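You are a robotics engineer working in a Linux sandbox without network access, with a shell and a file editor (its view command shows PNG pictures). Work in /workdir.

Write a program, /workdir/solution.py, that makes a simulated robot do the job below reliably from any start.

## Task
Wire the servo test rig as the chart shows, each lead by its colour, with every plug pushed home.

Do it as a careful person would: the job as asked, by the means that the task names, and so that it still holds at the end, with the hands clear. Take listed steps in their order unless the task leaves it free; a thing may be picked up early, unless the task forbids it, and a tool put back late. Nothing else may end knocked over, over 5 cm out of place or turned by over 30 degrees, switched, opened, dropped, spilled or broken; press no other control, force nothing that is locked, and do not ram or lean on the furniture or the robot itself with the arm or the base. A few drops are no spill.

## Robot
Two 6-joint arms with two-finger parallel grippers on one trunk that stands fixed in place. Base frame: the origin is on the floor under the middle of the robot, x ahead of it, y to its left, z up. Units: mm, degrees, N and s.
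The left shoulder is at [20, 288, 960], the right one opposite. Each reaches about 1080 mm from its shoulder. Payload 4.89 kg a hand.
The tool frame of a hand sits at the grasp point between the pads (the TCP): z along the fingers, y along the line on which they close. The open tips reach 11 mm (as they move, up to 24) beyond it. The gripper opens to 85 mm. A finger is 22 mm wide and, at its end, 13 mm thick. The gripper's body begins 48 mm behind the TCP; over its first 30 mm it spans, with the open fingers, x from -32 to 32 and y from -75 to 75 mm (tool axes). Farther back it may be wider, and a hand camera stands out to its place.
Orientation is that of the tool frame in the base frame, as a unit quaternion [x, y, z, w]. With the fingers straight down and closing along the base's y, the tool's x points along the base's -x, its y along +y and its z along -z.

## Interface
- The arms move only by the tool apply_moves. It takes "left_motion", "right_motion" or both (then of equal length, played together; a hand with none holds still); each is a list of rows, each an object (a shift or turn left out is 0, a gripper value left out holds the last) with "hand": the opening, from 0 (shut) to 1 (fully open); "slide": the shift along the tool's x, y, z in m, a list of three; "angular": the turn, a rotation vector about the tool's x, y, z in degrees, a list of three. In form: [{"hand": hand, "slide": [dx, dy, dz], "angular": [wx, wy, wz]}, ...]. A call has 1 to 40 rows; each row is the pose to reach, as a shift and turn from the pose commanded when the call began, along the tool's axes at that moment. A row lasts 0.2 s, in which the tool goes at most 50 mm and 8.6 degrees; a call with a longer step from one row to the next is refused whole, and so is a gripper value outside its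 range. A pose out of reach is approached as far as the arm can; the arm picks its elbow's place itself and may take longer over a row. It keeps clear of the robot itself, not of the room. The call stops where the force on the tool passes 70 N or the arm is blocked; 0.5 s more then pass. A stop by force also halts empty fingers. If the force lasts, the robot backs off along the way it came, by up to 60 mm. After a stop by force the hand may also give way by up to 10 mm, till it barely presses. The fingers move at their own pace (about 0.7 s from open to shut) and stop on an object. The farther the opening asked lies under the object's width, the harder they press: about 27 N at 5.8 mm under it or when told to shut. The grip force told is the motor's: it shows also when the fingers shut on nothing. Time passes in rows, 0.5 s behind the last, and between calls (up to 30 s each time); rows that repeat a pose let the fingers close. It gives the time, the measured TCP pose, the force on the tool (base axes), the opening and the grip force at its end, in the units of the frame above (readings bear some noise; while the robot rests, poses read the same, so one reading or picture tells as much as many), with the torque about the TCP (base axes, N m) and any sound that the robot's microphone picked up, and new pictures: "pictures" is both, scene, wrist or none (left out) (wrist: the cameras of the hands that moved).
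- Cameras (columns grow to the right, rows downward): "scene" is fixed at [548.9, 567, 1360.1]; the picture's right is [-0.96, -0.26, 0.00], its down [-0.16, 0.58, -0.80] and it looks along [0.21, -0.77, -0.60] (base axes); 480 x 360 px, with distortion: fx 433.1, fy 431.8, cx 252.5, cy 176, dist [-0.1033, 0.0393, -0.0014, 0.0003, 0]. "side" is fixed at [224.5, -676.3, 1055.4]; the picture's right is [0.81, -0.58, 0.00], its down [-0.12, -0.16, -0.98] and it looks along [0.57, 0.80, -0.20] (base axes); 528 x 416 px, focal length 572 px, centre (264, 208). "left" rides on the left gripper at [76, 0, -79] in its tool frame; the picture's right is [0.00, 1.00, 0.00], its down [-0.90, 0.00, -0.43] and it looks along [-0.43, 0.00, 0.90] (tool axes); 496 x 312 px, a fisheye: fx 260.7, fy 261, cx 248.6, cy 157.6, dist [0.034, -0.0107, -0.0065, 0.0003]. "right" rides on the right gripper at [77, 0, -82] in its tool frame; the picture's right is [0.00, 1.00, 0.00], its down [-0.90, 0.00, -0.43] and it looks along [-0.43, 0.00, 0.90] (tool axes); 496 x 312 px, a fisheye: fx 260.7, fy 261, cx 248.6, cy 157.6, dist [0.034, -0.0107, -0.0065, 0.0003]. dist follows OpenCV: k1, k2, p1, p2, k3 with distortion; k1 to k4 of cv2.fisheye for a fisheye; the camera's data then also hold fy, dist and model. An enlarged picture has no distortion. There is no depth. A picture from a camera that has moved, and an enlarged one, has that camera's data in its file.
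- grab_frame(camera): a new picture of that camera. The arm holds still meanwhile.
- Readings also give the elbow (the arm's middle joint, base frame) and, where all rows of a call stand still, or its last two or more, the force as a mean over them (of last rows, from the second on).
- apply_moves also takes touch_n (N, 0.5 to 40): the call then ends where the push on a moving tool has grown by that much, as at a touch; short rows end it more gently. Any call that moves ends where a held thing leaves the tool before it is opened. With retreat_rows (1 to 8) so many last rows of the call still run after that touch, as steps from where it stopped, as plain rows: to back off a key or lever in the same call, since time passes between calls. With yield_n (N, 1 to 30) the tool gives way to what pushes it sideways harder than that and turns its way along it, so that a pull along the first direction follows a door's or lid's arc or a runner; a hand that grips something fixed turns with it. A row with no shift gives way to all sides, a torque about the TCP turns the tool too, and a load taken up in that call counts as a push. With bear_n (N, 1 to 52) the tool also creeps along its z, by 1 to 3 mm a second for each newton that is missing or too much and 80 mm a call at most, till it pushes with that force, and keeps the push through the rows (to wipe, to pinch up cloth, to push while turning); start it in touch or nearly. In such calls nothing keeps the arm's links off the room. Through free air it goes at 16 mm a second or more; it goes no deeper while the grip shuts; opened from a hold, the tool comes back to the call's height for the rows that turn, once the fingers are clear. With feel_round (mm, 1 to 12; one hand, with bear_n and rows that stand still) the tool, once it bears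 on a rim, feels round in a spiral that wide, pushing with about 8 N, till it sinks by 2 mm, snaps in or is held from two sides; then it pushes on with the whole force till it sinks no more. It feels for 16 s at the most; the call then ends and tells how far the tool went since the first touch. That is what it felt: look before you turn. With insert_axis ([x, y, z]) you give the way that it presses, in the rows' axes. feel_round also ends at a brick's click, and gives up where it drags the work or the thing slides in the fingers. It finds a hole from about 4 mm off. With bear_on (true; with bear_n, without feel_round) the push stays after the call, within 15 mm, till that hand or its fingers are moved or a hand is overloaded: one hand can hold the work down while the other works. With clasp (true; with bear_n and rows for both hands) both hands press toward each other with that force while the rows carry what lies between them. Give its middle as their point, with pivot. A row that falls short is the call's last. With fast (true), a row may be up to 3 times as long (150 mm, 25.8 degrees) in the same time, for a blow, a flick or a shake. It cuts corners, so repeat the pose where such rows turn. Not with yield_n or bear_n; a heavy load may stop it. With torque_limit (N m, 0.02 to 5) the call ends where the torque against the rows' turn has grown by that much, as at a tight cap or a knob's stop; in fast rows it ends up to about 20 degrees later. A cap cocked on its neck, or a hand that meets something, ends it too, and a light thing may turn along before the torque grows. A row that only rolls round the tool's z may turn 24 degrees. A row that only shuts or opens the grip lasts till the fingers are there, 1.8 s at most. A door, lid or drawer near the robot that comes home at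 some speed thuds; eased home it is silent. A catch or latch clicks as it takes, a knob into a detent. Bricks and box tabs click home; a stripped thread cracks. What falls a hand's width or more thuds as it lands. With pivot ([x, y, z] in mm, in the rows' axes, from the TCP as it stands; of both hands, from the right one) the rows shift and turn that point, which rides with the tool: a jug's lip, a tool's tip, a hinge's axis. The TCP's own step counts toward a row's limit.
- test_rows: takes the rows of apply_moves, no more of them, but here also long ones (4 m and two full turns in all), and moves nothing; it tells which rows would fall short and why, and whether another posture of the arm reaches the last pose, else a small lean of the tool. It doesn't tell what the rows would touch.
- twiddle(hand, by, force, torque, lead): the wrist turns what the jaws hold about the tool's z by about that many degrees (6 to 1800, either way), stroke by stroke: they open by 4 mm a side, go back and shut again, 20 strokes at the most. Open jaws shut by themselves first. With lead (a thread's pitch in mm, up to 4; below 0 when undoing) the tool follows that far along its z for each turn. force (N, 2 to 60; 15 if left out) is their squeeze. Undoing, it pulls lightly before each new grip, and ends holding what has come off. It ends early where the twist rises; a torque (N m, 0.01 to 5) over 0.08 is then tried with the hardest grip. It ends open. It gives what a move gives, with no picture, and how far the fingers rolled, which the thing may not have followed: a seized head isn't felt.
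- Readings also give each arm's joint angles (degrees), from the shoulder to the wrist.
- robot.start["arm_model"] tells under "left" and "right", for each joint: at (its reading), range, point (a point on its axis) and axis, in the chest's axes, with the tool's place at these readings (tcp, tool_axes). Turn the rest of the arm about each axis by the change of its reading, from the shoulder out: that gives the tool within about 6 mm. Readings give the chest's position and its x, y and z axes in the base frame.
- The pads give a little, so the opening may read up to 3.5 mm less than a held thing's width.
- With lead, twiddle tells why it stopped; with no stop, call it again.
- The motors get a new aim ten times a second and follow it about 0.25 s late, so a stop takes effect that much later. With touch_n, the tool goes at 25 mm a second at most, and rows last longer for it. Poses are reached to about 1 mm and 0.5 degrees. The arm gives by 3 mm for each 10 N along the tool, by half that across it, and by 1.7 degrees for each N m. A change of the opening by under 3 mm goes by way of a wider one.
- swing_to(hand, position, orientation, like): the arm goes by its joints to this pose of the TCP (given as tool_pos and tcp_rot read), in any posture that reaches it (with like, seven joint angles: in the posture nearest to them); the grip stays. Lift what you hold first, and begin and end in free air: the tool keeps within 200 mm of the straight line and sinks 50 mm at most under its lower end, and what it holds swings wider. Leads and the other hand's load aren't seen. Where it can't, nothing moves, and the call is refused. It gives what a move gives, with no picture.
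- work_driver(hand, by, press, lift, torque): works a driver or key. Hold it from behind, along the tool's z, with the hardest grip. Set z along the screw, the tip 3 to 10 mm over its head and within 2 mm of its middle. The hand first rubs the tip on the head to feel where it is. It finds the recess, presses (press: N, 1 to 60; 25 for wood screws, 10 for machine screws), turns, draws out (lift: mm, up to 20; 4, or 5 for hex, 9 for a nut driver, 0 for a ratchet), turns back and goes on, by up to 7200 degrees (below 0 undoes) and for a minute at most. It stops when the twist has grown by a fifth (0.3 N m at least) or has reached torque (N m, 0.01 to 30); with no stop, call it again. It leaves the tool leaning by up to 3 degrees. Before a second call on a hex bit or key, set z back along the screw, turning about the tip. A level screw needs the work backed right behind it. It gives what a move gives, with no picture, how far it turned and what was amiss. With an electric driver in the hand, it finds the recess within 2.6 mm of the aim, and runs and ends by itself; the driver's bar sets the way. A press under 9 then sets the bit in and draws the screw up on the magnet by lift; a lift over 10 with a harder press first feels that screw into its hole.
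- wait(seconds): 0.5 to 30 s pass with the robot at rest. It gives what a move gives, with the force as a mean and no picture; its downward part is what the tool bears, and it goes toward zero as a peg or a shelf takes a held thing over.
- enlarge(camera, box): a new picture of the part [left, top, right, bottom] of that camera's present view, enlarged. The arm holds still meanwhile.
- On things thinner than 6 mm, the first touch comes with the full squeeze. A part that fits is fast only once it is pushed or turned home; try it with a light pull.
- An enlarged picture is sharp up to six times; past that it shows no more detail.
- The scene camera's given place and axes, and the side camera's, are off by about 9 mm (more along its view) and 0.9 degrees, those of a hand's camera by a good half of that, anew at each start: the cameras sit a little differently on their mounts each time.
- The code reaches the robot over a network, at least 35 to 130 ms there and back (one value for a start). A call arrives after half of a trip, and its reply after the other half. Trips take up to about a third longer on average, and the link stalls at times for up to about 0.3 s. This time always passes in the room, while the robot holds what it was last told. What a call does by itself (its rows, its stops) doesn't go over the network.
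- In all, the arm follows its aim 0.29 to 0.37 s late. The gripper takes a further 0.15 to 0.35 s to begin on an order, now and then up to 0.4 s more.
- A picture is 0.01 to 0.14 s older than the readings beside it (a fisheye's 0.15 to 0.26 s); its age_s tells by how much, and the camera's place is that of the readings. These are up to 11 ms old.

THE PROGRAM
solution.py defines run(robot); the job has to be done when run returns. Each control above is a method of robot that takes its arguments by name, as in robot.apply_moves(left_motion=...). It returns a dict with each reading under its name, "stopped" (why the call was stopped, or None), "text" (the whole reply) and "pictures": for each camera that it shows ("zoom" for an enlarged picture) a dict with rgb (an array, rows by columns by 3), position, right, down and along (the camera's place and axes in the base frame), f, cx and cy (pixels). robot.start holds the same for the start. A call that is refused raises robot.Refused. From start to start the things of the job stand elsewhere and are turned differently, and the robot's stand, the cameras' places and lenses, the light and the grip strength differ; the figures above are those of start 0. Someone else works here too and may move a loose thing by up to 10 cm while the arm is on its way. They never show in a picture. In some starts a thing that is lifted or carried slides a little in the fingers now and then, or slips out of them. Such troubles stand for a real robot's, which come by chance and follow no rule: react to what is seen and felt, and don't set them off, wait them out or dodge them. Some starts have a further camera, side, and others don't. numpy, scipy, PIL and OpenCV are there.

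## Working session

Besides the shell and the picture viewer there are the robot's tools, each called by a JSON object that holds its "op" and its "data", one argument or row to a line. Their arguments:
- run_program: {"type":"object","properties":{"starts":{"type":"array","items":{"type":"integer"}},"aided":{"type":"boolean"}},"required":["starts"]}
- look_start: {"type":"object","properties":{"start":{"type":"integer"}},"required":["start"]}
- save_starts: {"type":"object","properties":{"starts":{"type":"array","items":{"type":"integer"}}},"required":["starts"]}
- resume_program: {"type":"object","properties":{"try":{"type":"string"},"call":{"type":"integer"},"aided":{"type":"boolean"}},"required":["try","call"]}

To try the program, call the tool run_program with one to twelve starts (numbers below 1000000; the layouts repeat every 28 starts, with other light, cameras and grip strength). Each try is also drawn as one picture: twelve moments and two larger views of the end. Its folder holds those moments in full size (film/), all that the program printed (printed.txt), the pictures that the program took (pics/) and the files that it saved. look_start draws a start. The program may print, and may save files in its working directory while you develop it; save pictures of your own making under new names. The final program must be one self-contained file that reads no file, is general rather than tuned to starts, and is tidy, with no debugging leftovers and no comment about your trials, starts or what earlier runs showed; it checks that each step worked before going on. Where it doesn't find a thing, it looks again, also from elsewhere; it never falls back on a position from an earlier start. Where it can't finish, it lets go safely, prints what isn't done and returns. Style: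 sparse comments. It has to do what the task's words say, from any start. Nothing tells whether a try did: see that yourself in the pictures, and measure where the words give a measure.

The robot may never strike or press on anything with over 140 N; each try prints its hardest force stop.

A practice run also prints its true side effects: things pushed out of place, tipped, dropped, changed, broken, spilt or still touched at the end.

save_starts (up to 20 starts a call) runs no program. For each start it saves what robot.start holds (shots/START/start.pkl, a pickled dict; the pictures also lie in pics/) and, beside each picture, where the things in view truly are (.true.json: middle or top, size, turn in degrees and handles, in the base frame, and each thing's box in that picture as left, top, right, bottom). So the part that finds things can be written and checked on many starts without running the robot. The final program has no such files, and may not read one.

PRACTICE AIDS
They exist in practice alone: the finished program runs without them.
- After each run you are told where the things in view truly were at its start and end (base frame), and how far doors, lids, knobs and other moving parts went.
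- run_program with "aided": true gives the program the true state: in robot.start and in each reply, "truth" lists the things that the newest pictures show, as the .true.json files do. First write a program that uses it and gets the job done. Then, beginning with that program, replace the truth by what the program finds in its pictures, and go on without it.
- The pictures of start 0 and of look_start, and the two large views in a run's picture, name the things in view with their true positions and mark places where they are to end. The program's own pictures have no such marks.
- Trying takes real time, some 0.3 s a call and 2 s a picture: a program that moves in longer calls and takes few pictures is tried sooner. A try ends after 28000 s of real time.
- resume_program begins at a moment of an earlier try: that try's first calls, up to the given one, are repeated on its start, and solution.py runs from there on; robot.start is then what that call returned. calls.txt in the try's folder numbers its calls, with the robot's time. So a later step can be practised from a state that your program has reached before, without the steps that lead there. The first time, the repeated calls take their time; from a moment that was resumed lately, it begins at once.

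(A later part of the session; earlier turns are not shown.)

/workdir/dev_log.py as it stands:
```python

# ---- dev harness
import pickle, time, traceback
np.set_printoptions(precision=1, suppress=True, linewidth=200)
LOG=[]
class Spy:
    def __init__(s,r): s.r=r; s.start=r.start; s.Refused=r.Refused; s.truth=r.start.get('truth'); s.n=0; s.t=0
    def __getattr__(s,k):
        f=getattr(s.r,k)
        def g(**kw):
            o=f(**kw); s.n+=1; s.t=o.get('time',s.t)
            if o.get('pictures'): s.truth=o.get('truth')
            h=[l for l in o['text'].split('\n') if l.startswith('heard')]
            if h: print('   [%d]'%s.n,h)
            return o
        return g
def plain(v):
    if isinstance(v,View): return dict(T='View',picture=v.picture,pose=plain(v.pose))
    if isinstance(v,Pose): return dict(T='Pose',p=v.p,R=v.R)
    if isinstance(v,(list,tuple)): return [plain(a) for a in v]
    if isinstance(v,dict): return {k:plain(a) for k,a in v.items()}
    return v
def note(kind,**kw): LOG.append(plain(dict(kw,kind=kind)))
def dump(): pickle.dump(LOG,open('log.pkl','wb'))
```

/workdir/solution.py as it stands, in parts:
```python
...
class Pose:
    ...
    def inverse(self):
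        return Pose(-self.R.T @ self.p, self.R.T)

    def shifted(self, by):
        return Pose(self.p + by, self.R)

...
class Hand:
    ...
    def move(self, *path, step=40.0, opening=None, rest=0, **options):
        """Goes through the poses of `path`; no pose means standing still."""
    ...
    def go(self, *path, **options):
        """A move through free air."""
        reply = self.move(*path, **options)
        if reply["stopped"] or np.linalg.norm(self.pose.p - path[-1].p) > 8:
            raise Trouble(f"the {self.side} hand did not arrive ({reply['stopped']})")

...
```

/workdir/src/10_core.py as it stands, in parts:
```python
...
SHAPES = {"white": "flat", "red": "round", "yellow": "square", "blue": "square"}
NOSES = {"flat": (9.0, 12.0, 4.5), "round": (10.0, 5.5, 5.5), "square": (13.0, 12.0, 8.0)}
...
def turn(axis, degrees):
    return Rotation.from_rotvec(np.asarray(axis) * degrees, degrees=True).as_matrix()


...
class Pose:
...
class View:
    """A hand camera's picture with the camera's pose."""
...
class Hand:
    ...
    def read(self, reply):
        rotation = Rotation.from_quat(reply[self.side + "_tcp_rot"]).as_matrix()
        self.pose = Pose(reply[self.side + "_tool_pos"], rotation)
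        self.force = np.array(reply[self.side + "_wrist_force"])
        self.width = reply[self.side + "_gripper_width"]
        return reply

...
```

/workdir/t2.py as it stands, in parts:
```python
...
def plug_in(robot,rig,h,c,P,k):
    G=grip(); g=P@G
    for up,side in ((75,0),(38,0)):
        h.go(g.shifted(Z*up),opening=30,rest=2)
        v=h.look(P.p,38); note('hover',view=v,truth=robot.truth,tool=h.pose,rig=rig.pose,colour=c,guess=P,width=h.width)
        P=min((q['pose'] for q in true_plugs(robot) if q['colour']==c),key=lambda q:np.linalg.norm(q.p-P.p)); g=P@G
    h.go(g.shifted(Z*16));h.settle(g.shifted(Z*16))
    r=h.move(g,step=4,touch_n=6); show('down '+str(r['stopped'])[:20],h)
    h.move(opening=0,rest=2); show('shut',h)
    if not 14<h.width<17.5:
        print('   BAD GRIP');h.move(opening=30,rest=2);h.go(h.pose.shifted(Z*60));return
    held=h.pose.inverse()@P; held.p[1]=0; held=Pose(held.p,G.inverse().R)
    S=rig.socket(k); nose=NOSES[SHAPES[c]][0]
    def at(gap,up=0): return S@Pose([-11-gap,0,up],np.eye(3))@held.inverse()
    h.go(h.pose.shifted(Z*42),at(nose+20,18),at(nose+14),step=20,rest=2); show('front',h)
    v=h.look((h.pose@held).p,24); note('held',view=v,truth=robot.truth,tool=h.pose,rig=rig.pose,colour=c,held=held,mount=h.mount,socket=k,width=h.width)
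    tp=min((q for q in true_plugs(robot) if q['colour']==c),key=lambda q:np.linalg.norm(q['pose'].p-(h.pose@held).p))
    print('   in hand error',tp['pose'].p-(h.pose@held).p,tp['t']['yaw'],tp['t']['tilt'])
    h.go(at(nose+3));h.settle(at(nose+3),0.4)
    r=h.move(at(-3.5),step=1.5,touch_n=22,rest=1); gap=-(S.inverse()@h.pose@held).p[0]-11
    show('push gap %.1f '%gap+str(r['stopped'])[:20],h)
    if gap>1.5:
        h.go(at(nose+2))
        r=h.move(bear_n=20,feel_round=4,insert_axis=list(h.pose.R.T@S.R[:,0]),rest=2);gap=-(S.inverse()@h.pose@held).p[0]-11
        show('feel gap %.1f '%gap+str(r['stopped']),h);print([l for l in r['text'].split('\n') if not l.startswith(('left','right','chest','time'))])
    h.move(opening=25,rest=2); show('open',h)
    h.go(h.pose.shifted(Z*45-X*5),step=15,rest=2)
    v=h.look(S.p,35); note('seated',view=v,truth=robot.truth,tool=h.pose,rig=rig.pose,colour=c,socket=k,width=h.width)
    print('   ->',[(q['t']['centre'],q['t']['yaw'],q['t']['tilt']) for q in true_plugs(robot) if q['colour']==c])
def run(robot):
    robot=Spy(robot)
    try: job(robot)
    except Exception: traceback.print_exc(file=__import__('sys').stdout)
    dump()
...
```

{"op": "run_program", "data": {
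  "starts": [0,15],
  "aided": true
}}

```text
start 0: the program ran to its end; ended at 283 s after 208 calls; force stops 0; side effects: none; picture: runs/008_start0/film.png
truly, at the start (base frame, mm): white rig lead middle [661.0, 132.0, 745.0]; white rig plug middle [757.0, 152.0, 748.0], turned -99.0 degrees; white rig plug middle [746.0, 84.0, 748.0], turned -100.0 degrees; red rig lead middle [742.0, 57.0, 745.0]; red rig plug middle [838.0, 64.0, 748.0], turned -107.0 degrees; red rig plug middle [820.0, -1.0, 748.0], turned -106.0 degrees; yellow rig lead middle [735.0, -96.0, 745.0]; yellow rig plug middle [828.0, -62.0, 748.0], turned -90.0 degrees; yellow rig plug middle [828.0, -130.0, 748.0], turned -90.0 degrees; blue rig lead middle [685.0, -253.0, 745.0]; blue rig plug middle [782.0, -229.0, 748.0], turned -96.0 degrees; blue rig plug middle [774.0, -297.0, 748.0], turned -96.0 degrees; clear fan cover middle [743.0, -440.0, 753.0], turned 0.0 degrees
truly, at the end (base frame, mm): white rig lead middle [764.0, 95.0, 759.0]; white rig plug middle [851.0, 161.0, 772.0], turned -90.0 degrees; white rig plug middle [850.0, 28.0, 772.0], turned -90.0 degrees; red rig lead middle [762.0, 41.0, 757.0]; red rig plug middle [851.0, 93.0, 772.0], turned -90.0 degrees; red rig plug middle [851.0, -10.0, 772.0], turned -90.0 degrees; yellow rig lead middle [761.0, -115.0, 758.0]; yellow rig plug middle [852.0, -89.0, 772.0], turned -90.0 degrees; yellow rig plug middle [852.0, -142.0, 772.0], turned -90.0 degrees; blue rig lead middle [761.0, -205.0, 758.0]; blue rig plug middle [852.0, -180.0, 772.0], turned -90.0 degrees; blue rig plug middle [852.0, -232.0, 772.0], turned -90.0 degrees; wiring chart middle [1047.0, -37.0, 875.0], turned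 -90.0 degrees; clear fan cover middle [743.0, -440.0, 753.0], turned 0.0 degrees; white cover spacer middle [898.0, -375.0, 758.0], turned 180.0 degrees
5.6
   in hand error [-0.  -0.3  0.3] -90.0 90
   [141] ['heard: snap']
   push gap -0.0 None [141 t=184] [843.3  92.8 793.5] F [-10.2  -0.8   1.5] w 15.6
   open [142 t=186] [843.3  92.9 793.5] F [ 0.8 -0.9  0.2] w 24.7
   -> [([851.0, 93.0, 772.0], -90.0, 89), ([820.0, -1.0, 748.0], -106.0, 90)]
red [821.   -1.3 748. ] -16 -> POWER
   down None [155 t=199] [813.3   1.1 769.9] F [-0.2  0.1  0.1] w 30.2
   shut [156 t=201] [814.2   1.1 770. ] F [ 0.  -0.5 -0.1] w 15.7
   front [157 t=203] [820.3 -11.7 793.8] F [-0.2  1.  -0.2] w 15.7
   in hand error [0.5 0.7 0.2] -90.0 90
   [163] ['heard: snap']
   push gap 0.5 None [163 t=210] [844.5 -10.4 793.8] F [-11.2   0.3   2.6] w 15.7
   open [164 t=212] [844.5 -10.4 793.8] F [-0.1  0.1  0.1] w 24.8
   -> [([851.0, 93.0, 772.0], -90.0, 89), ([851.0, -10.0, 772.0], -90.0, 90)]
white [758.5 151.8 748. ] -9 -> JOYSTICK OUT
   down None [176 t=224] [751.2 152.7 769.4] F [0.3 1.7 0.2] w 30.0
   shut [177 t=226] [751.2 152.7 769.4] F [-0.4  0.2  0.6] w 16.1
   front [178 t=228] [821.7 161.  793.3] F [ 0.8 -0.2  0.2] w 16.1
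   in hand error [-0.6 -0.   0.1] -90.0 90
   [184] ['heard: snap']
   push gap -0.5 None [184 t=235] [845.2 161.1 793.2] F [-10.9   1.5   1.6] w 16.1
   open [185 t=237] [845.2 161.2 793.2] F [ 0.8  0.6 -0.5] w 25.1
   -> [([851.0, 161.0, 772.0], -90.0, 90), ([747.0, 61.0, 748.0], -134.0, 88)]
white [748.1  60.  748. ] -44 -> PAD
   down None [196 t=249] [740.9  66.8 770.5] F [0.3 0.5 0.5] w 30.3
   shut [197 t=251] [741.   66.8 770.4] F [-0.3  0.1  0.5] w 16.1
   front [198 t=254] [820.4  26.1 794.4] F [-0.3 -0.7  0.1] w 16.1
   in hand error [ 2.2 -0.1 -0. ] -90.0 89
   [204] ['heard: snap']
   push gap 2.0 None [204 t=261] [840.5  27.2 795.3] F [-19.2   2.5   4. ] w 16.1
   feel gap 1.8 None [206 t=279] [839.8  27.9 792.9] F [-6.4 -8.6 11.4] w 16.1
['the left tool went since the first touch: [0.0, 0.6, -1.6]']
   open [207 t=282] [839.8  27.9 793. ] F [-0.1  0.   0.3] w 25.2
Traceback (most recent call last):
  File "solution.py", line 442, in run
    try: job(robot)
         ~~~^^^^^^^
  File "solution.py", line 469, in job
    plug_in(robot,rig,h,c,P,k)
    ~~~~~~~^^^^^^^^^^^^^^^^^^^
  File "solution.py", line 437, in plug_in
    h.go(h.pose.shifted(Z*45-X*5),step=15,rest=2)
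    ~~~~^^^^^^^^^^^^^^^^^^^^^^^^^^^^^^^^^^^^^^^^^
  File "solution.py", line 185, in go
    raise Trouble(f"the {self.side} hand did not arrive ({reply['stopped']})")
<run_path>.Trouble: the left hand did not arrive (None)

start 15: the program ran to its end; ended at 279 s after 217 calls; force stops 0; side effects: none; picture: runs/008_start15/film.png
truly, at the start (base frame, mm): white rig lead middle [600.0, 181.0, 743.0]; white rig plug middle [678.0, 238.0, 748.0], turned -75.0 degrees; white rig plug middle [696.0, 173.0, 748.0], turned -75.0 degrees; red rig lead middle [715.0, 213.0, 745.0]; red rig plug middle [805.0, 265.0, 748.0], turned -106.0 degrees; red rig plug middle [786.0, 200.0, 748.0], turned -106.0 degrees; yellow rig lead middle [709.0, 3.0, 745.0]; yellow rig plug middle [794.0, 55.0, 748.0], turned -81.0 degrees; yellow rig plug middle [806.0, -12.0, 748.0], turned -77.0 degrees; blue rig lead middle [665.0, -98.0, 745.0]; blue rig plug middle [756.0, -82.0, 748.0], turned -101.0 degrees; blue rig plug middle [759.0, -128.0, 748.0], turned -91.0 degrees; clear fan cover middle [743.0, -290.0, 753.0], turned 0.0 degrees; white cover spacer middle [898.0, -225.0, 758.0], turned 180.0 degrees
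truly, at the end (base frame, mm): white rig lead middle [764.0, 245.0, 758.0]; white rig plug middle [851.0, 311.0, 772.0], turned -90.0 degrees; white rig plug middle [850.0, 177.0, 772.0], turned -90.0 degrees; red rig lead middle [774.0, 160.0, 755.0]; red rig plug middle [850.0, 242.0, 771.0], turned -89.0 degrees; red rig plug middle [851.0, 140.0, 771.0], turned -90.0 degrees; yellow rig lead middle [761.0, 34.0, 758.0]; yellow rig plug middle [853.0, 62.0, 772.0], turned -90.0 degrees; yellow rig plug middle [852.0, 9.0, 772.0], turned -90.0 degrees; blue rig lead middle [763.0, -58.0, 756.0]; blue rig plug middle [852.0, -29.0, 773.0], turned -91.0 degrees; blue rig plug middle [852.0, -81.0, 772.0], turned -90.0 degrees; clear fan cover middle [743.0, -290.0, 753.0], turned 0.0 degrees
1] w 15.9
['the right tool went since the first touch: [7.2, 1.2, 1.8]', 'heard: snap', 'stopped in row 3 (right hand): it sank and bears again, or is held from two sides; the commanded pose is now the measured one']
   open [124 t=161] [842.2 -28.  797.4] F [ 0.2 -0.4  0.2] w 25.0
   -> [([852.0, -29.0, 773.0], -91.0, 88), ([852.0, -81.0, 772.0], -90.0, 89)]
red [806.  264.7 748. ] -16 -> SUPPLY OUT
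   down None [140 t=180] [798.7 267.7 768.7] F [ 0.   0.9 -0.6] w 29.6
   shut [141 t=182] [798.7 267.7 768.7] F [-0.3 -0.6  0.2] w 15.9
   front [142 t=184] [818.4 241.9 791.8] F [ 0.5 -0.2 -0.5] w 15.9
   in hand error [-0.1  0.1 -1.1] -90.0 92
   [148] ['heard: snap']
   push gap 0.1 None [148 t=191] [843.8 242.9 793.9] F [-10.4   1.   -0.1] w 15.9
   open [149 t=193] [843.8 242.9 793.9] F [ 0.9  0.2 -0.3] w 24.8
   -> [([851.0, 243.0, 771.0], -90.0, 92), ([786.0, 198.0, 748.0], -94.0, 90)]
red [787.  197.9 748. ] -4 -> POWER
   down None [162 t=206] [778.6 199.5 770.2] F [3.1 0.6 2.7] w 29.7
   shut [163 t=208] [778.3 199.4 770. ] F [0.3 1.6 3.2] w 16.1
   front [164 t=210] [818.9 137.9 791.7] F [ 0.   0.4 -0.3] w 16.1
   in hand error [0.2 0.1 0.3] -90.0 91
   [170] ['heard: snap']
   push gap 0.1 None [170 t=217] [842.6 139.6 794. ] F [-7.2  1.2 -0.7] w 16.1
   open [171 t=219] [842.6 139.6 794. ] F [ 0.  -0.5  0.8] w 24.9
   -> [([850.0, 242.0, 771.0], -89.0, 93), ([851.0, 140.0, 771.0], -90.0, 92)]
white [742.5 130.1 748. ] 5 -> PAD
   down None [184 t=232] [734.4 129.4 769.5] F [-1.  -0.6  0. ] w 30.3
   shut [185 t=234] [734.4 129.3 770. ] F [ 0.1 -1.2  1.8] w 15.8
   front [186 t=237] [821.5 177.1 793.8] F [ 0.2  0.3 -0.1] w 15.8
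   in hand error [ 0.7 -0.1  1.1] -90.0 88
   [192] ['heard: snap']
   push gap -0.3 None [192 t=244] [843.8 177.3 794.3] F [-10.8   1.7   4.9] w 15.8
   open [193 t=246] [843.7 177.3 794.3] F [0.1 0.  0.2] w 24.4
   -> [([691.0, 254.0, 748.0], -12.0, 90), ([850.0, 177.0, 773.0], -90.0, 88)]
white [691.3 255.5 748. ] 78 -> JOYSTICK OUT
   down None [203 t=257] [690.4 246.4 769.9] F [ 0.3 -0.2 -0.6] w 29.9
   shut [204 t=259] [690.3 246.4 769.9] F [ 0.  -0.2  1. ] w 16.0
   front [205 t=264] [819.6 309.4 793.5] F [-0.1 -0.8  0.5] w 16.0
   in hand error [-0.2 -0.3  0.4] -90.0 90
   [211] ['heard: snap']
   push gap -0.8 None [211 t=270] [843.4 311.4 794. ] F [-9.5  1.   3.6] w 16.0
   open [212 t=272] [843.4 311.4 794. ] F [-0.4  0.  -0.1] w 24.7
   -> [([851.0, 311.0, 772.0], -90.0, 90), ([850.0, 177.0, 772.0], -90.0, 89)]
```

```bash
cd /workdir; grep -v "^   \(shut\|open\|front\)" runs/008_start15/printed.txt | head -42 | cut -c1-200; cat > ld.py <<'E'
import pickle,glob,numpy as np,cv2
exec(''.join(open(f).read() for f in sorted(glob.glob('/workdir/src/*.py'))))
np.set_printoptions(precision=1, suppress=True, linewidth=200)
def revive(v):
    if isinstance(v,dict):
        if v.get('T')=='View': return View(v['picture'],revive(v['pose']))
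        if v.get('T')=='Pose': return Pose(v['p'],v['R'])
        return {k:revive(a) for k,a in v.items()}
    if isinstance(v,list): return [revive(a) for a in v]
    return v
def load(run,kind=None):
    return [revive(e) for e in pickle.load(open(f'{run}/log.pkl','rb')) if kind is None or e['kind'] in kind]
def true_plugs(truth):
    out=[]
    for t in truth or []:
        if t['name'].endswith('rig plug'):
            c=t['name'].split()[0]
            R=turn(Z,t['yaw']+90)@turn(Y,t['tilt']-90)
            out.append(dict(colour=c,pose=Pose(np.array(t['centre'])+R[:,0]*(12-NOSES[SHAPES[c]][0])/2,R),t=t))
    return out
def sheet(ims,cols,out='v/a.png',size=None,labels=None):
    T=[]
    for i,im in enumerate(ims):
        im=np.clip(im,0,255).astype(np.uint8)
        if im.ndim==2: im=np.dstack([im]*3)
        if size: im=cv2.resize(im,size if isinstance(size,tuple) else (size,size),interpolation=cv2.INTER_AREA)
        im=np.ascontiguousarray(im[:,:,::-1])
        if labels: cv2.putText(im,str(labels[i]),(3,14),0,0.45,(0,255,255),1)
        T.append(im)
    while len(T)%cols:T.append(T[0]*0)
    cv2.imwrite(out,np.vstack([np.hstack(T[j:j+cols]) for j in range(0,len(T),cols)]))
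E
python3 - <<'E'
from ld import *
L=load('runs/008_start15')
s=[e['view'].rgb for e in L if e['kind']=='survey']
print([e['view'].picture['f'] for e in L if e['kind'] in('survey','hover','held','chart')][:8])
s=s[:1]+s[3:]+[e['view'].rgb for e in L if e['kind']=='chart']
for k in ('hover','held','seated'):
    v=[e['view'].rgb for e in L if e['kind']==k]
    s+= [v[i] for i in ((0,1,5,8,9,12,13,14,15) if k=='hover' else (0,3,4,6,7) if k=='held' else (3,7))]
sheet(s,6,size=330)
E
```

```text
coarse [870.  112.6 761.8]
RIG [862.4 119.  771.9] -0.05 [ 3.6 -0.4 -6.7 -0.6  0.4  0.1] [ 0.3  1.8 -4.7  0.5  0.   0.2] misfit 0.9 2.0 49
yellow [805.5 -12.1 748. ] 13 -> ELBOW IN
   down None [49 t=66] [797.1 -13.6 768.9] F [ 0.4  0.1 -0.4] w 30.0
   in hand error [ 0.3  0.4 -0.3] -90.0 90
   [57] ['heard: snap']
   push gap -0.9 None [57 t=77] [843.8   8.6 793.3] F [-11.   -1.1   1. ] w 16.2
   -> [([794.0, 56.0, 748.0], -85.0, 90), ([852.0, 9.0, 772.0], -90.0, 89)]
yellow [793.5  56.  748. ] 5 -> CH 2
   down None [71 t=92] [784.7  56.4 769.7] F [ 0.4  0.  -0.7] w 29.8
   in hand error [-0.5 -0.2 -0.1] -90.0 90
   [79] ['heard: snap']
   push gap -0.7 None [79 t=103] [843.6  61.7 793.9] F [-10.4   0.3   1.6] w 16.2
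   -> [([853.0, 62.0, 772.0], -90.0, 90), ([852.0, 9.0, 772.0], -90.0, 90)]
blue [ 758.5 -128.   748. ] -1 -> WRIST IN
   down None [93 t=118] [ 749.6 -127.7  768.3] F [1.  0.1 0. ] w 30.6
   in hand error [-0.1 -0.4  0.2] -90.0 90
   [99] ['heard: snap']
   push gap -1.3 None [99 t=128] [843.7 -81.5 792.4] F [-10.8   0.4  -0.4] w 15.7
   -> [([815.0, -59.0, 748.0], -109.0, 90), ([853.0, -81.0, 772.0], -90.0, 90)]
blue [814.5 -58.8 748. ] -19 -> ELBOW OUT
   down None [113 t=143] [807.4 -57.6 771.2] F [-0.6  0.8  2.8] w 30.4
   in hand error [ 5.2  0.1 -0.2] -90.0 89
   [121] ['heard: snap']
   push gap 4.4 stopped in row 15 (r [121 t=154] [840.2 -29.4 795.9] F [-2.  -0.6  2.5] w 15.9
   [122] ['heard: pop']
   [123] ['heard: snap']
   feel gap 4.9 stopped in row 3 (right hand): it sank and bears again, or is held from two sides; the commanded pose is now the measured one [123 t=160] [841.  -28.5 797.5] F [-3.3  0.   2.1] w 15.9
['the right tool went since the first touch: [7.2, 1.2, 1.8]', 'heard: snap', 'stopped in row 3 (right hand): it sank and bears again, or is held from two sides; the commanded pose is now the measured
   -> [([852.0, -29.0, 773.0], -91.0, 88), ([852.0, -81.0, 772.0], -90.0, 89)]
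red [806.  264.7 748. ] -16 -> SUPPLY OUT
   down None [140 t=180] [798.7 267.7 768.7] F [ 0.   0.9 -0.6] w 29.6
   in hand error [-0.1  0.1 -1.1] -90.0 92
   [148] ['heard: snap']
   push gap 0.1 None [148 t=191] [843.8 242.9 793.9] F [-10.4   1.   -0.1] w 15.9
   -> [([851.0, 243.0, 771.0], -90.0, 92), ([786.0, 198.0, 748.0], -94.0, 90)]
red [787.  197.9 748. ] -4 -> POWER
   down None [162 t=206] [778.6 199.5 770.2] F [3.1 0.6 2.7] w 29.7
   in hand error [0.2 0.1 0.3] -90.0 91
   [170] ['heard: snap']
   push gap 0.1 None [170 t=217] [842.6 139.6 794. ] F [-7.2  1.2 -0.7] w 16.1
   -> [([850.0, 242.0, 771.0], -89.0, 93), ([851.0, 140.0, 771.0], -90.0, 92)]
[420.7, 353.1, 1262.1, 1093.7, 1339.2, 351.1, 1251.1, 1057.0]
```

View /workdir/v/a.png

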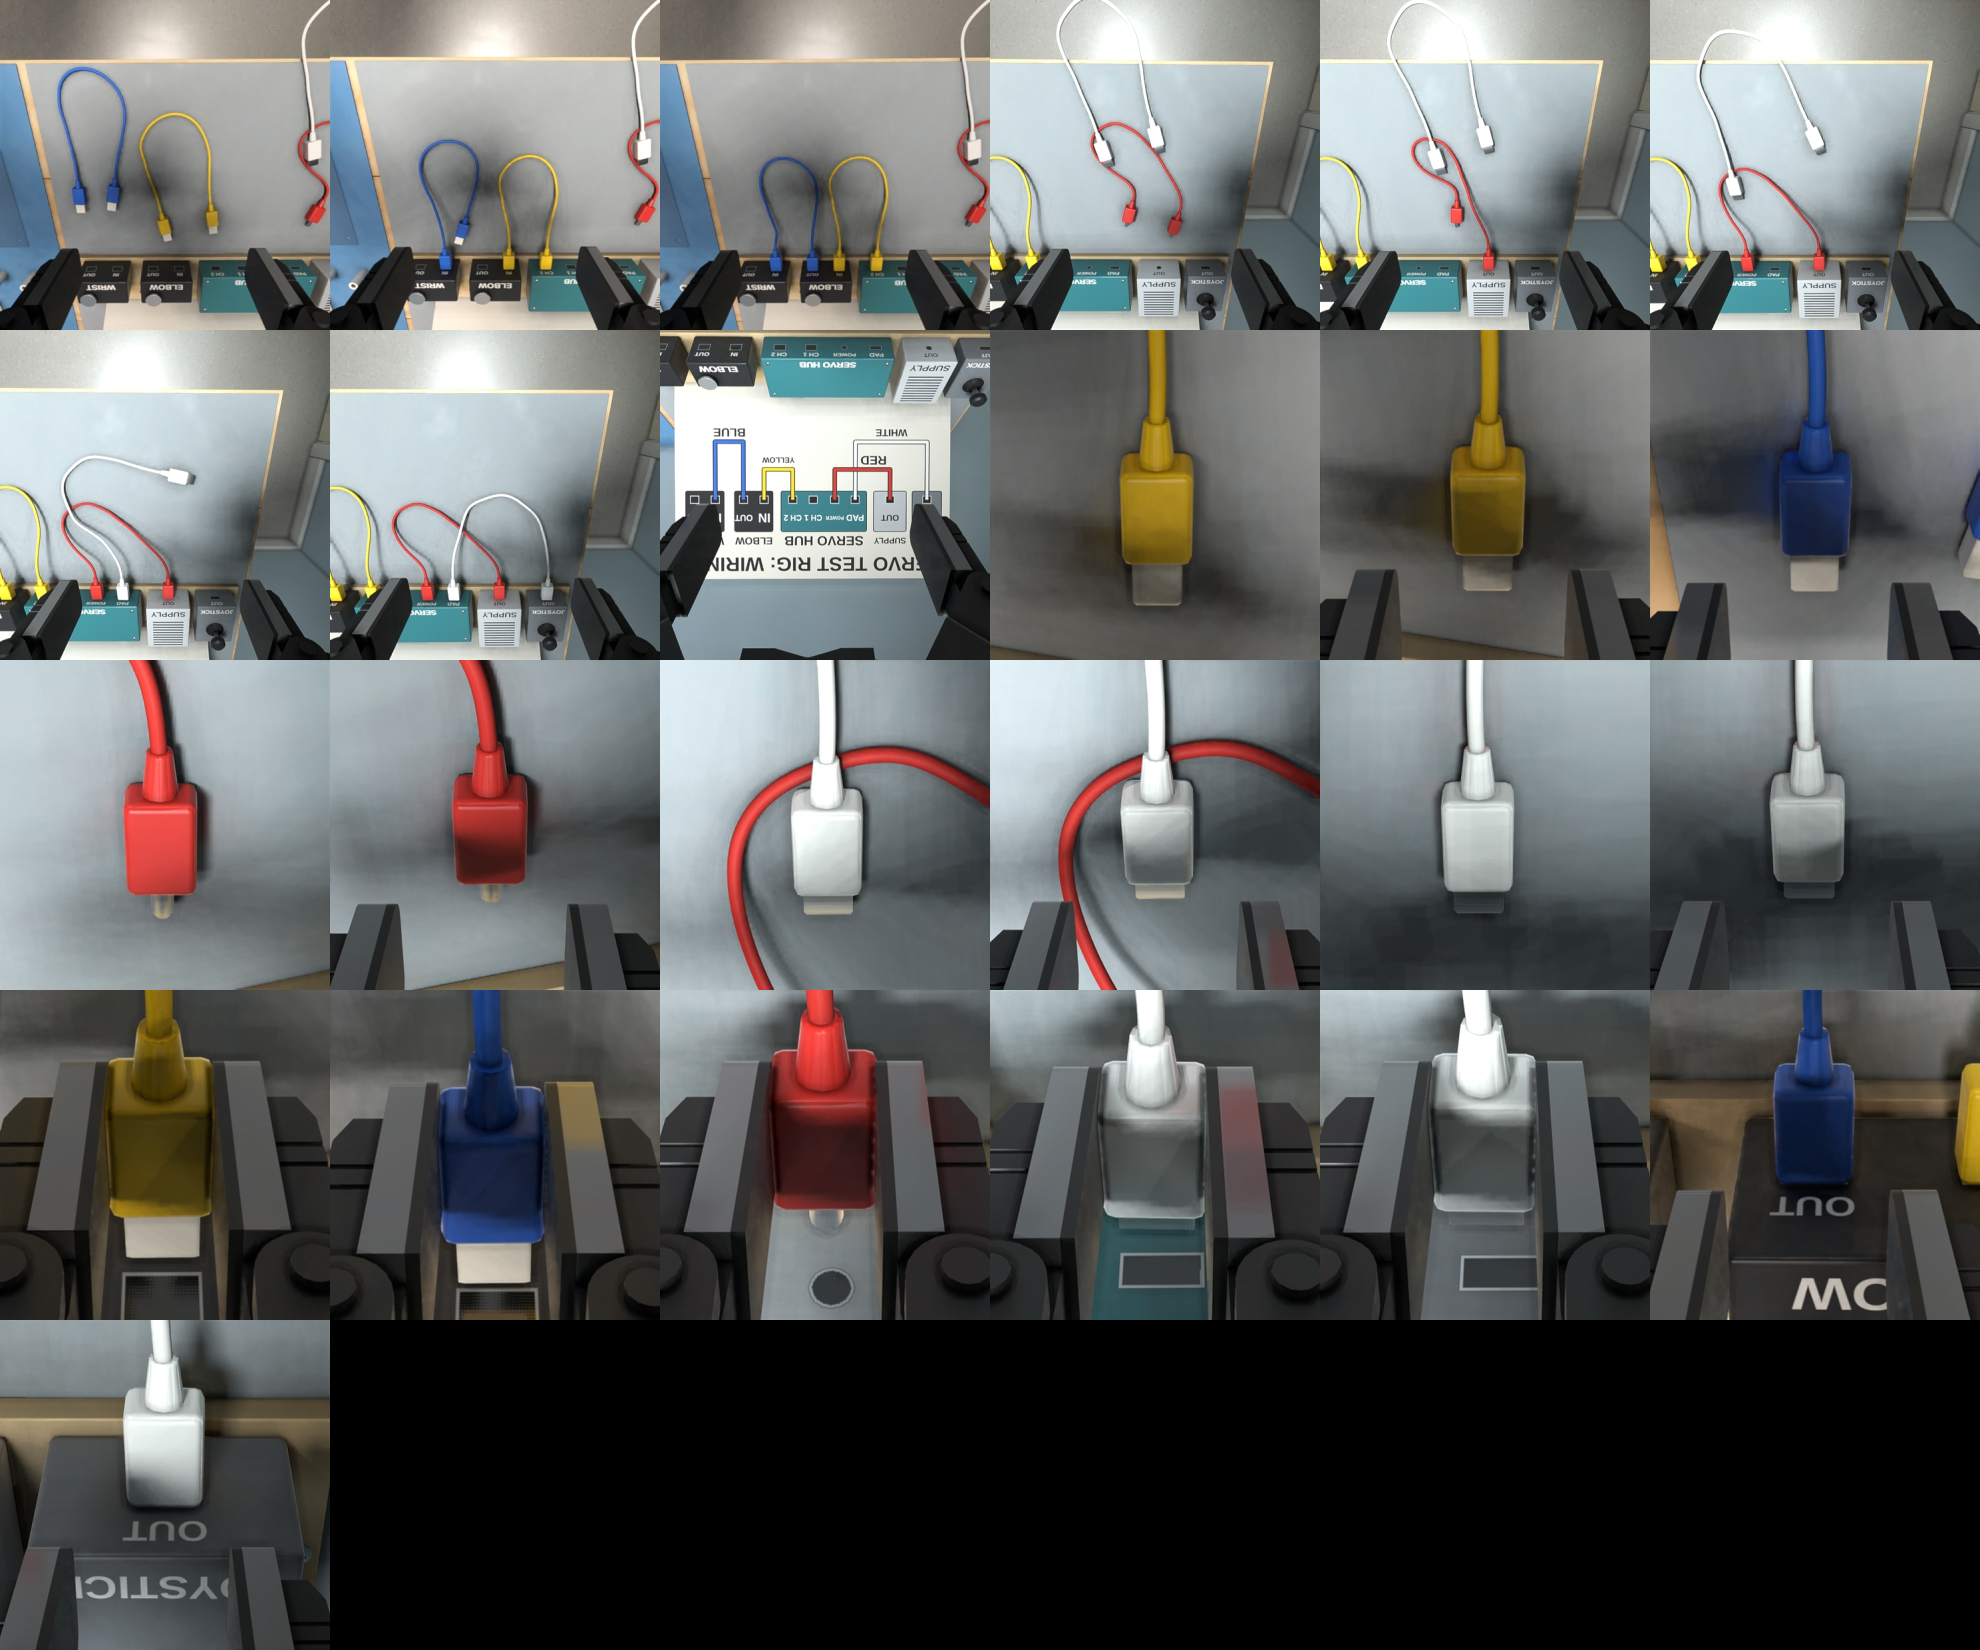

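```bash
cd /workdir; python3 - <<'E'
s=open('dev_log.py').read()
s+='''
import builtins,sys
OUT=open('out.txt','w')
def print(*a,**k): builtins.print(*a,file=OUT,flush=True)
'''
open('dev_log.py','w').write(s)
s=open('t2.py').read()
s=s.replace("traceback.print_exc(file=__import__('sys').stdout)","traceback.print_exc(file=OUT);OUT.flush();builtins.print('EXC')")
s=s.replace("    h.go(at(nose+3));","    held=Pose(h.pose.inverse()(tp['pose'].p)*[1,0,1],held.R) if np.linalg.norm(tp['pose'].p-(h.pose@held).p)>1.5 else held\n    if np.linalg.norm(held.p)>40: print('LOST');h.move(opening=30,rest=2);return\n    h.go(at(nose+3));")
s=s.replace("h.go(h.pose.shifted(Z*45-X*5),step=15,rest=2)","h.move(h.pose.shifted(Z*65-X*5),step=15,rest=2)")
s=s.replace("((75,0),(38,0))","((100,0),(65,0))")
open('t2.py','w').write(s)
E
cat src/*.py dev_log.py t2.py > solution.py
```

```text
(no output)
```

{"op": "run_program", "data": {
  "starts": [7,9,12,13,21,24,27,10],
  "aided": true
}}

```text
start 7: the program ran to its end; ended at 280 s after 215 calls; force stops 0; side effects: none; picture: runs/009_start7/film.png
truly, at the start (base frame, mm): white rig lead middle [630.0, 160.0, 745.0]; white rig plug middle [723.0, 190.0, 748.0], turned -93.0 degrees; white rig plug middle [719.0, 122.0, 748.0], turned -93.0 degrees; red rig lead middle [735.0, 155.0, 749.0]; red rig plug middle [826.0, 184.0, 748.0], turned -93.0 degrees; red rig plug middle [822.0, 116.0, 748.0], turned -93.0 degrees; yellow rig lead middle [737.0, 53.0, 745.0]; yellow rig plug middle [833.0, 31.0, 748.0], turned -123.0 degrees; yellow rig plug middle [796.0, -26.0, 748.0], turned -123.0 degrees; blue rig lead middle [718.0, -155.0, 745.0]; blue rig plug middle [814.0, -132.0, 748.0], turned -97.0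 degrees; blue rig plug middle [806.0, -200.0, 748.0], turned -97.0 degrees; clear fan cover middle [743.0, -340.0, 753.0], turned 0.0 degrees
truly, at the end (base frame, mm): white rig lead middle [763.0, 194.0, 758.0]; white rig plug middle [849.0, 261.0, 772.0], turned -88.0 degrees; white rig plug middle [851.0, 128.0, 772.0], turned -90.0 degrees; red rig lead middle [820.0, 188.0, 787.0]; red rig plug middle [849.0, 192.0, 771.0], turned -88.0 degrees; red rig plug middle [850.0, 91.0, 772.0], turned -93.0 degrees; yellow rig lead middle [761.0, -14.0, 758.0]; yellow rig plug middle [853.0, 12.0, 772.0], turned -90.0 degrees; yellow rig plug middle [853.0, -41.0, 772.0], turned -90.0 degrees; blue rig lead middle [761.0, -104.0, 758.0]; blue rig plug middle [852.0, -79.0, 772.0], turned -90.0 degrees; blue rig plug middle [852.0, -131.0, 772.0], turned -90.0 degrees; clear fan cover middle [743.0, -340.0, 753.0], turned 0.0 degrees

start 9: the program ran to its end; ended at 286 s after 211 calls; force stops 0; side effects: none; picture: runs/009_start9/film.png
truly, at the start (base frame, mm): white rig lead middle [710.0, 161.0, 745.0]; white rig plug middle [807.0, 152.0, 748.0], turned -116.0 degrees; white rig plug middle [778.0, 91.0, 748.0], turned -116.0 degrees; red rig lead middle [651.0, -93.0, 745.0]; red rig plug middle [728.0, -33.0, 748.0], turned -72.0 degrees; red rig plug middle [748.0, -98.0, 748.0], turned -72.0 degrees; yellow rig lead middle [736.0, -98.0, 745.0]; yellow rig plug middle [829.0, -65.0, 748.0], turned -91.0 degrees; yellow rig plug middle [828.0, -133.0, 748.0], turned -91.0 degrees; blue rig lead middle [688.0, -234.0, 745.0]; blue rig plug middle [787.0, -246.0, 748.0], turned -117.0 degrees; blue rig plug middle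 [756.0, -307.0, 748.0], turned -117.0 degrees; clear fan cover middle [743.0, -440.0, 753.0], turned 0.0 degrees; white cover spacer middle [898.0, -375.0, 758.0], turned 180.0 degrees; white cover spacer middle [898.0, -425.0, 758.0], turned 180.0 degrees; white cover spacer middle [898.0, -475.0, 758.0], turned 180.0 degrees
truly, at the end (base frame, mm): white rig lead middle [768.0, 113.0, 758.0]; white rig plug middle [851.0, 162.0, 772.0], turned -90.0 degrees; white rig plug middle [828.0, 45.0, 748.0], turned -73.0 degrees; red rig lead middle [762.0, 41.0, 758.0]; red rig plug middle [851.0, 93.0, 772.0], turned -90.0 degrees; red rig plug middle [851.0, -10.0, 772.0], turned -90.0 degrees; yellow rig lead middle [761.0, -110.0, 758.0]; yellow rig plug middle [852.0, -88.0, 772.0], turned -90.0 degrees; yellow rig plug middle [852.0, -142.0, 772.0], turned -90.0 degrees; blue rig lead middle [761.0, -205.0, 758.0]; blue rig plug middle [852.0, -179.0, 772.0], turned -90.0 degrees; blue rig plug middle [852.0, -231.0, 772.0], turned -90.0 degrees; clear fan cover middle [743.0, -440.0, 753.0], turned 0.0 degrees

start 12: the program ran to its end; ended at 35 s after 24 calls; force stops 0; side effects: none; picture: runs/009_start12/film.png
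truly, at the start (base frame, mm): white rig lead middle [634.0, 50.0, 745.0]; white rig plug middle [723.0, 89.0, 748.0], turned -87.0 degrees; white rig plug middle [727.0, 21.0, 748.0], turned -87.0 degrees; red rig lead middle [713.0, 50.0, 751.0]; red rig plug middle [800.0, 91.0, 748.0], turned -87.0 degrees; red rig plug middle [804.0, 23.0, 748.0], turned -87.0 degrees; yellow rig lead middle [659.0, -135.0, 745.0]; yellow rig plug middle [737.0, -75.0, 748.0], turned -73.0 degrees; yellow rig plug middle [758.0, -140.0, 748.0], turned -73.0 degrees; blue rig lead middle [669.0, -231.0, 745.0]; blue rig plug middle [768.0, -229.0, 748.0], turned -109.0 degrees; blue rig plug middle [746.0, -293.0, 748.0], turned -109.0 degrees; clear fan cover middle [743.0, -440.0, 753.0], turned 0.0 degrees; white cover spacer middle [898.0, -375.0, 758.0], turned 180.0 degrees
truly, at the end (base frame, mm): white rig lead middle [634.0, 50.0, 745.0]; white rig plug middle [723.0, 89.0, 748.0], turned -87.0 degrees; white rig plug middle [727.0, 21.0, 748.0], turned -87.0 degrees; red rig lead middle [713.0, 50.0, 751.0]; red rig plug middle [800.0, 91.0, 748.0], turned -87.0 degrees; red rig plug middle [804.0, 23.0, 748.0], turned -87.0 degrees; yellow rig lead middle [659.0, -135.0, 745.0]; yellow rig plug middle [737.0, -75.0, 748.0], turned -73.0 degrees; yellow rig plug middle [758.0, -140.0, 748.0], turned -73.0 degrees; blue rig lead middle [669.0, -231.0, 745.0]; blue rig plug middle [768.0, -229.0, 748.0], turned -109.0 degrees; blue rig plug middle [746.0, -293.0, 748.0], turned -109.0 degrees; clear fan cover middle [743.0, -440.0, 753.0], turned 0.0 degrees
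EXC

start 13: the program ran to its end; ended at 313 s after 218 calls; force stops 0; side effects: none; picture: runs/009_start13/film.png
truly, at the start (base frame, mm): white rig lead middle [716.0, 140.0, 745.0]; white rig plug middle [812.0, 156.0, 748.0], turned -102.0 degrees; white rig plug middle [798.0, 89.0, 748.0], turned -102.0 degrees; red rig lead middle [670.0, -18.0, 746.0]; red rig plug middle [762.0, 30.0, 748.0], turned -78.0 degrees; red rig plug middle [752.0, -18.0, 749.0], turned -63.0 degrees; yellow rig lead middle [683.0, -97.0, 746.0]; yellow rig plug middle [774.0, -97.0, 748.0], turned -114.0 degrees; yellow rig plug middle [768.0, -155.0, 748.0], turned -108.0 degrees; blue rig lead middle [698.0, -274.0, 745.0]; blue rig plug middle [784.0, -225.0, 748.0], turned -80.0 degrees; blue rig plug middle [796.0, -292.0, 748.0], turned -80.0 degrees; clear fan cover middle [743.0, -440.0, 753.0], turned 0.0 degrees; white cover spacer middle [898.0, -375.0, 758.0], turned 180.0 degrees
truly, at the end (base frame, mm): white rig lead middle [798.0, 110.0, 762.0]; white rig plug middle [851.0, 161.0, 772.0], turned -90.0 degrees; white rig plug middle [847.0, 35.0, 769.0], turned -115.0 degrees; red rig lead middle [772.0, 12.0, 759.0]; red rig plug middle [850.0, 92.0, 772.0], turned -88.0 degrees; red rig plug middle [851.0, -10.0, 772.0], turned -90.0 degrees; yellow rig lead middle [765.0, -93.0, 758.0]; yellow rig plug middle [852.0, -88.0, 772.0], turned -90.0 degrees; yellow rig plug middle [851.0, -141.0, 772.0], turned -90.0 degrees; blue rig lead middle [788.0, -166.0, 763.0]; blue rig plug middle [840.0, -109.0, 776.0], turned 19.0 degrees; blue rig plug middle [851.0, -231.0, 772.0], turned -92.0 degrees; clear fan cover middle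 [743.0, -440.0, 753.0], turned 0.0 degrees

start 21: the program ran to its end; ended at 257 s after 199 calls; force stops 0; side effects: none; picture: runs/009_start21/film.png
truly, at the start (base frame, mm): white rig lead middle [712.0, 309.0, 745.0]; white rig plug middle [809.0, 323.0, 748.0], turned -102.0 degrees; white rig plug middle [794.0, 256.0, 748.0], turned -102.0 degrees; red rig lead middle [716.0, 148.0, 745.0]; red rig plug middle [805.0, 177.0, 748.0], turned -86.0 degrees; red rig plug middle [809.0, 109.0, 748.0], turned -87.0 degrees; yellow rig lead middle [624.0, 43.0, 745.0]; yellow rig plug middle [715.0, 92.0, 748.0], turned -73.0 degrees; yellow rig plug middle [699.0, 64.0, 748.0], turned -52.0 degrees; blue rig lead middle [702.0, -65.0, 745.0]; blue rig plug middle [795.0, -28.0, 748.0], turned -84.0 degrees; blue rig plug middle [795.0, -93.0, 748.0], turned -90.0 degrees; clear fan cover middle [743.0, -290.0, 753.0], turned 0.0 degrees
truly, at the end (base frame, mm): white rig lead middle [763.0, 250.0, 758.0]; white rig plug middle [850.0, 311.0, 772.0], turned -90.0 degrees; white rig plug middle [849.0, 180.0, 773.0], turned -97.0 degrees; red rig lead middle [820.0, 178.0, 784.0]; red rig plug middle [851.0, 242.0, 772.0], turned -87.0 degrees; red rig plug middle [851.0, 140.0, 772.0], turned -90.0 degrees; yellow rig lead middle [625.0, 46.0, 745.0]; yellow rig plug middle [714.0, 96.0, 748.0], turned -75.0 degrees; yellow rig plug middle [703.0, 68.0, 748.0], turned -51.0 degrees; blue rig lead middle [761.0, -55.0, 758.0]; blue rig plug middle [852.0, -29.0, 772.0], turned -90.0 degrees; blue rig plug middle [852.0, -82.0, 772.0], turned -90.0 degrees; clear fan cover middle [743.0, -290.0, 753.0], turned 0.0 degrees

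start 24: the program ran to its end; ended at 301 s after 210 calls; force stops 0; side effects: none; picture: runs/009_start24/film.png
truly, at the start (base frame, mm): white rig lead middle [679.0, 164.0, 745.0]; white rig plug middle [766.0, 206.0, 748.0], turned -85.0 degrees; white rig plug middle [773.0, 139.0, 748.0], turned -85.0 degrees; red rig lead middle [684.0, 73.0, 745.0]; red rig plug middle [778.0, 97.0, 748.0], turned -96.0 degrees; red rig plug middle [771.0, 29.0, 748.0], turned -96.0 degrees; yellow rig lead middle [712.0, -92.0, 745.0]; yellow rig plug middle [778.0, -17.0, 748.0], turned -62.0 degrees; yellow rig plug middle [810.0, -77.0, 748.0], turned -62.0 degrees; blue rig lead middle [619.0, -114.0, 744.0]; blue rig plug middle [714.0, -84.0, 748.0], turned -93.0 degrees; blue rig plug middle [711.0, -152.0, 748.0], turned -92.0 degrees; clear fan cover middle [743.0, -390.0, 753.0], turned 0.0 degrees; white cover spacer middle [898.0, -325.0, 758.0], turned 180.0 degrees; white cover spacer middle [898.0, -375.0, 758.0], turned 180.0 degrees; white cover spacer middle [898.0, -425.0, 758.0], turned 180.0 degrees
truly, at the end (base frame, mm): white rig lead middle [764.0, 145.0, 758.0]; white rig plug middle [850.0, 212.0, 772.0], turned -90.0 degrees; white rig plug middle [850.0, 78.0, 772.0], turned -91.0 degrees; red rig lead middle [785.0, 78.0, 803.0]; red rig plug middle [850.0, 142.0, 773.0], turned -89.0 degrees; red rig plug middle [851.0, 40.0, 772.0], turned -90.0 degrees; yellow rig lead middle [761.0, -65.0, 758.0]; yellow rig plug middle [852.0, -38.0, 772.0], turned -89.0 degrees; yellow rig plug middle [852.0, -91.0, 772.0], turned -90.0 degrees; blue rig lead middle [761.0, -154.0, 758.0]; blue rig plug middle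 [852.0, -129.0, 772.0], turned -90.0 degrees; blue rig plug middle [852.0, -181.0, 772.0], turned -90.0 degrees; clear fan cover middle [743.0, -390.0, 753.0], turned 0.0 degrees

start 27: the program ran to its end; ended at 176 s after 129 calls; force stops 0; side effects: rig yellow lead a is still touched; picture: runs/009_start27/film.png
truly, at the start (base frame, mm): white rig lead middle [698.0, 215.0, 745.0]; white rig plug middle [791.0, 243.0, 748.0], turned -94.0 degrees; white rig plug middle [787.0, 176.0, 748.0], turned -94.0 degrees; red rig lead middle [724.0, -5.0, 745.0]; red rig plug middle [786.0, 34.0, 748.0], turned -53.0 degrees; red rig plug middle [827.0, -20.0, 748.0], turned -53.0 degrees; yellow rig lead middle [661.0, -56.0, 745.0]; yellow rig plug middle [758.0, -39.0, 748.0], turned -100.0 degrees; yellow rig plug middle [746.0, -105.0, 748.0], turned -100.0 degrees; blue rig lead middle [723.0, -152.0, 745.0]; blue rig plug middle [816.0, -119.0, 748.0], turned -90.0 degrees; blue rig plug middle [816.0, -187.0, 748.0], turned -90.0 degrees; clear fan cover middle [743.0, -390.0, 753.0], turned 0.0 degrees
truly, at the end (base frame, mm): white rig lead middle [698.0, 215.0, 745.0]; white rig plug middle [791.0, 243.0, 748.0], turned -94.0 degrees; white rig plug middle [787.0, 176.0, 748.0], turned -94.0 degrees; red rig lead middle [724.0, -6.0, 745.0]; red rig plug middle [786.0, 34.0, 748.0], turned -52.0 degrees; red rig plug middle [827.0, -20.0, 748.0], turned -51.0 degrees; yellow rig lead middle [761.0, -65.0, 754.0]; yellow rig plug middle [851.0, -38.0, 769.0], turned -90.0 degrees; yellow rig plug middle [852.0, -91.0, 772.0], turned -90.0 degrees; blue rig lead middle [761.0, -156.0, 758.0]; blue rig plug middle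 [852.0, -129.0, 772.0], turned -90.0 degrees; blue rig plug middle [852.0, -181.0, 772.0], turned -90.0 degrees; wiring chart middle [1049.0, 3.0, 875.0], turned -89.0 degrees; white cover spacer middle [898.0, -325.0, 758.0], turned 180.0 degrees; white cover spacer middle [898.0, -375.0, 758.0], turned 180.0 degrees; clear fan cover middle [743.0, -390.0, 753.0], turned 0.0 degrees
EXC

start 10: the program ran to its end; ended at 286 s after 210 calls; force stops 0; side effects: none; picture: runs/009_start10/film.png
truly, at the start (base frame, mm): white rig lead middle [642.0, 163.0, 745.0]; white rig plug middle [732.0, 201.0, 748.0], turned -87.0 degrees; white rig plug middle [735.0, 133.0, 748.0], turned -87.0 degrees; red rig lead middle [732.0, 58.0, 746.0]; red rig plug middle [827.0, 83.0, 748.0], turned -96.0 degrees; red rig plug middle [817.0, 15.0, 748.0], turned -94.0 degrees; yellow rig lead middle [738.0, -17.0, 745.0]; yellow rig plug middle [836.0, -32.0, 748.0], turned -119.0 degrees; yellow rig plug middle [803.0, -91.0, 748.0], turned -119.0 degrees; blue rig lead middle [594.0, -84.0, 743.0]; blue rig plug middle [692.0, -68.0, 748.0], turned -101.0 degrees; blue rig plug middle [679.0, -135.0, 748.0], turned -101.0 degrees; clear fan cover middle [743.0, -390.0, 753.0], turned 0.0 degrees
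truly, at the end (base frame, mm): white rig lead middle [764.0, 145.0, 757.0]; white rig plug middle [851.0, 212.0, 772.0], turned -90.0 degrees; white rig plug middle [850.0, 78.0, 772.0], turned -90.0 degrees; red rig lead middle [786.0, 77.0, 796.0]; red rig plug middle [848.0, 142.0, 772.0], turned -89.0 degrees; red rig plug middle [851.0, 40.0, 772.0], turned -90.0 degrees; yellow rig lead middle [816.0, -106.0, 798.0]; yellow rig plug middle [852.0, -38.0, 772.0], turned -90.0 degrees; yellow rig plug middle [852.0, -92.0, 772.0], turned -88.0 degrees; blue rig lead middle [761.0, -153.0, 759.0]; blue rig plug middle [852.0, -129.0, 773.0], turned -91.0 degrees; blue rig plug middle [852.0, -181.0, 772.0], turned -90.0 degrees; clear fan cover middle [743.0, -390.0, 753.0], turned 0.0 degrees
```

```bash
cd /workdir; cat runs/009_start12/out.txt | tail -3; tail -8 runs/009_start27/out.txt | cut -c1-200; for s in 7 9 13 21 24 27 10; do echo "== $s"; python3 - runs/009_start$s/out.txt <<'E'
import sys,re
t=open(sys.argv[1]).read()
for b in re.split(r'\n(?=[a-z]+ \[)',t)[1:]:
    e=re.search(r'in hand error \[(.*?)\] (\S+) (\S+)',b);g=re.search(r'push gap (\S+)',b);w=re.search(r'shut.* w (\S+)',b);d=re.search(r'down (\w+).*?\] \[.* (\S+)\s*\] F (\[.*?\])',b)
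    bad= not e or max(abs(float(x)) for x in e[1].split())>1.5 or abs(float(e[3])-90)>2 or 'feel' in b or not g or 'snap' not in b
    if bad: print('  ',b.split('\n')[0],'| down',d and d.groups(),'w',w and w[1],'err',e and e.groups(),'gap',g and g[1],re.findall('heard: (\w+)',b),re.findall(r'feel gap \S+',b))
E
done 2>/dev/null; python3 - <<'E'
from ld import *
s=[];l=[]
for k in (7,13,21,24,10):
    L=load(f'runs/009_start{k}',['survey'])
    s+=[e['view'].rgb for e in L][:10]; l+=[f'{k}.{i}' for i in range(10)]
sheet([a[30:430,48:448] for a in s],10,size=200,labels=l)
E
```

```text
  File "solution.py", line 185, in go
    raise Trouble(f"the {self.side} hand did not arrive ({reply['stopped']})")
<run_path>.Trouble: the left hand did not arrive (None)
    plug_in(robot,rig,h,c,P,k)
    ~~~~~~~^^^^^^^^^^^^^^^^^^^
  File "solution.py", line 421, in plug_in
    h.go(g.shifted(Z*16));h.settle(g.shifted(Z*16))
    ~~~~^^^^^^^^^^^^^^^^^
  File "solution.py", line 185, in go
    raise Trouble(f"the {self.side} hand did not arrive ({reply['stopped']})")
<run_path>.Trouble: the left hand did not arrive (None)
== 7
== 9
== 13
   blue [ 816.5 -208.8  748. ] -18 -> ELBOW OUT | down ('None', '771.4', '[ 0.2 -0.2  2.9]') w 15.9 err ('3.5 0.2 0.2', '-90.0', '90') gap -0.5 ['snap'] []
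   yellow [ 778.6 -165.8  748. ] -26 -> ELBOW IN | down ('None', '769.2', '[0.7 0.1 2.5]') w 17.2 err ('-0.4  1.1  0.3', '-90.0', '90') gap 1.9 ['snap', 'snap', 'pop'] ['feel gap 6.9']
   red [763.9  31.4 748. ] 23 -> SUPPLY OUT | down ('None', '770.6', '[1.9 1.1 2.7]') w 16.7 err ('-0.  -1.3 -1.8', '-93.0', '89') gap 8.4 ['snap', 'snap', 'pop'] ['feel gap -0.9']
== 21
   yellow [714.5  91.9 748. ] 17 -> CH 2 | down ('stopped', '779.', '[-0.3 -1.   0.4]') w 0.1 err None gap None [] []
   yellow [714.5  93.9 748. ] 15 -> ELBOW IN | down ('stopped', '779.', '[-1.2 -0.7  1.4]') w 0.1 err None gap None [] []
   white [795.5 255.8 748. ] -9 -> PAD | down ('None', '768.5', '[-0.7  0.2  0.5]') w 16.0 err (' 0.  -0.2  0.1', '-90.0', '90') gap 1.4 [] []
== 24
== 27
   yellow [757.5 -38.9 748. ] -10 -> CH 2 | down ('None', '769.', '[-0.2 -0.8 -0.7]') w 16.4 err ('4.5 0.4 4.8', '-89.0', '90') gap -0.6 ['snap'] []
   yellow [ 753.6 -110.7  748. ] -33 -> ELBOW IN | down ('None', '770.3', '[ 1.7 -0.8  3. ]') w 15.8 err ('5.3 0.1 0.4', '-90.0', '90') gap -0.1 ['snap'] []
   red [827.8 -19.4 748. ] 39 -> POWER | down None w None err None gap None [] []
== 10
```

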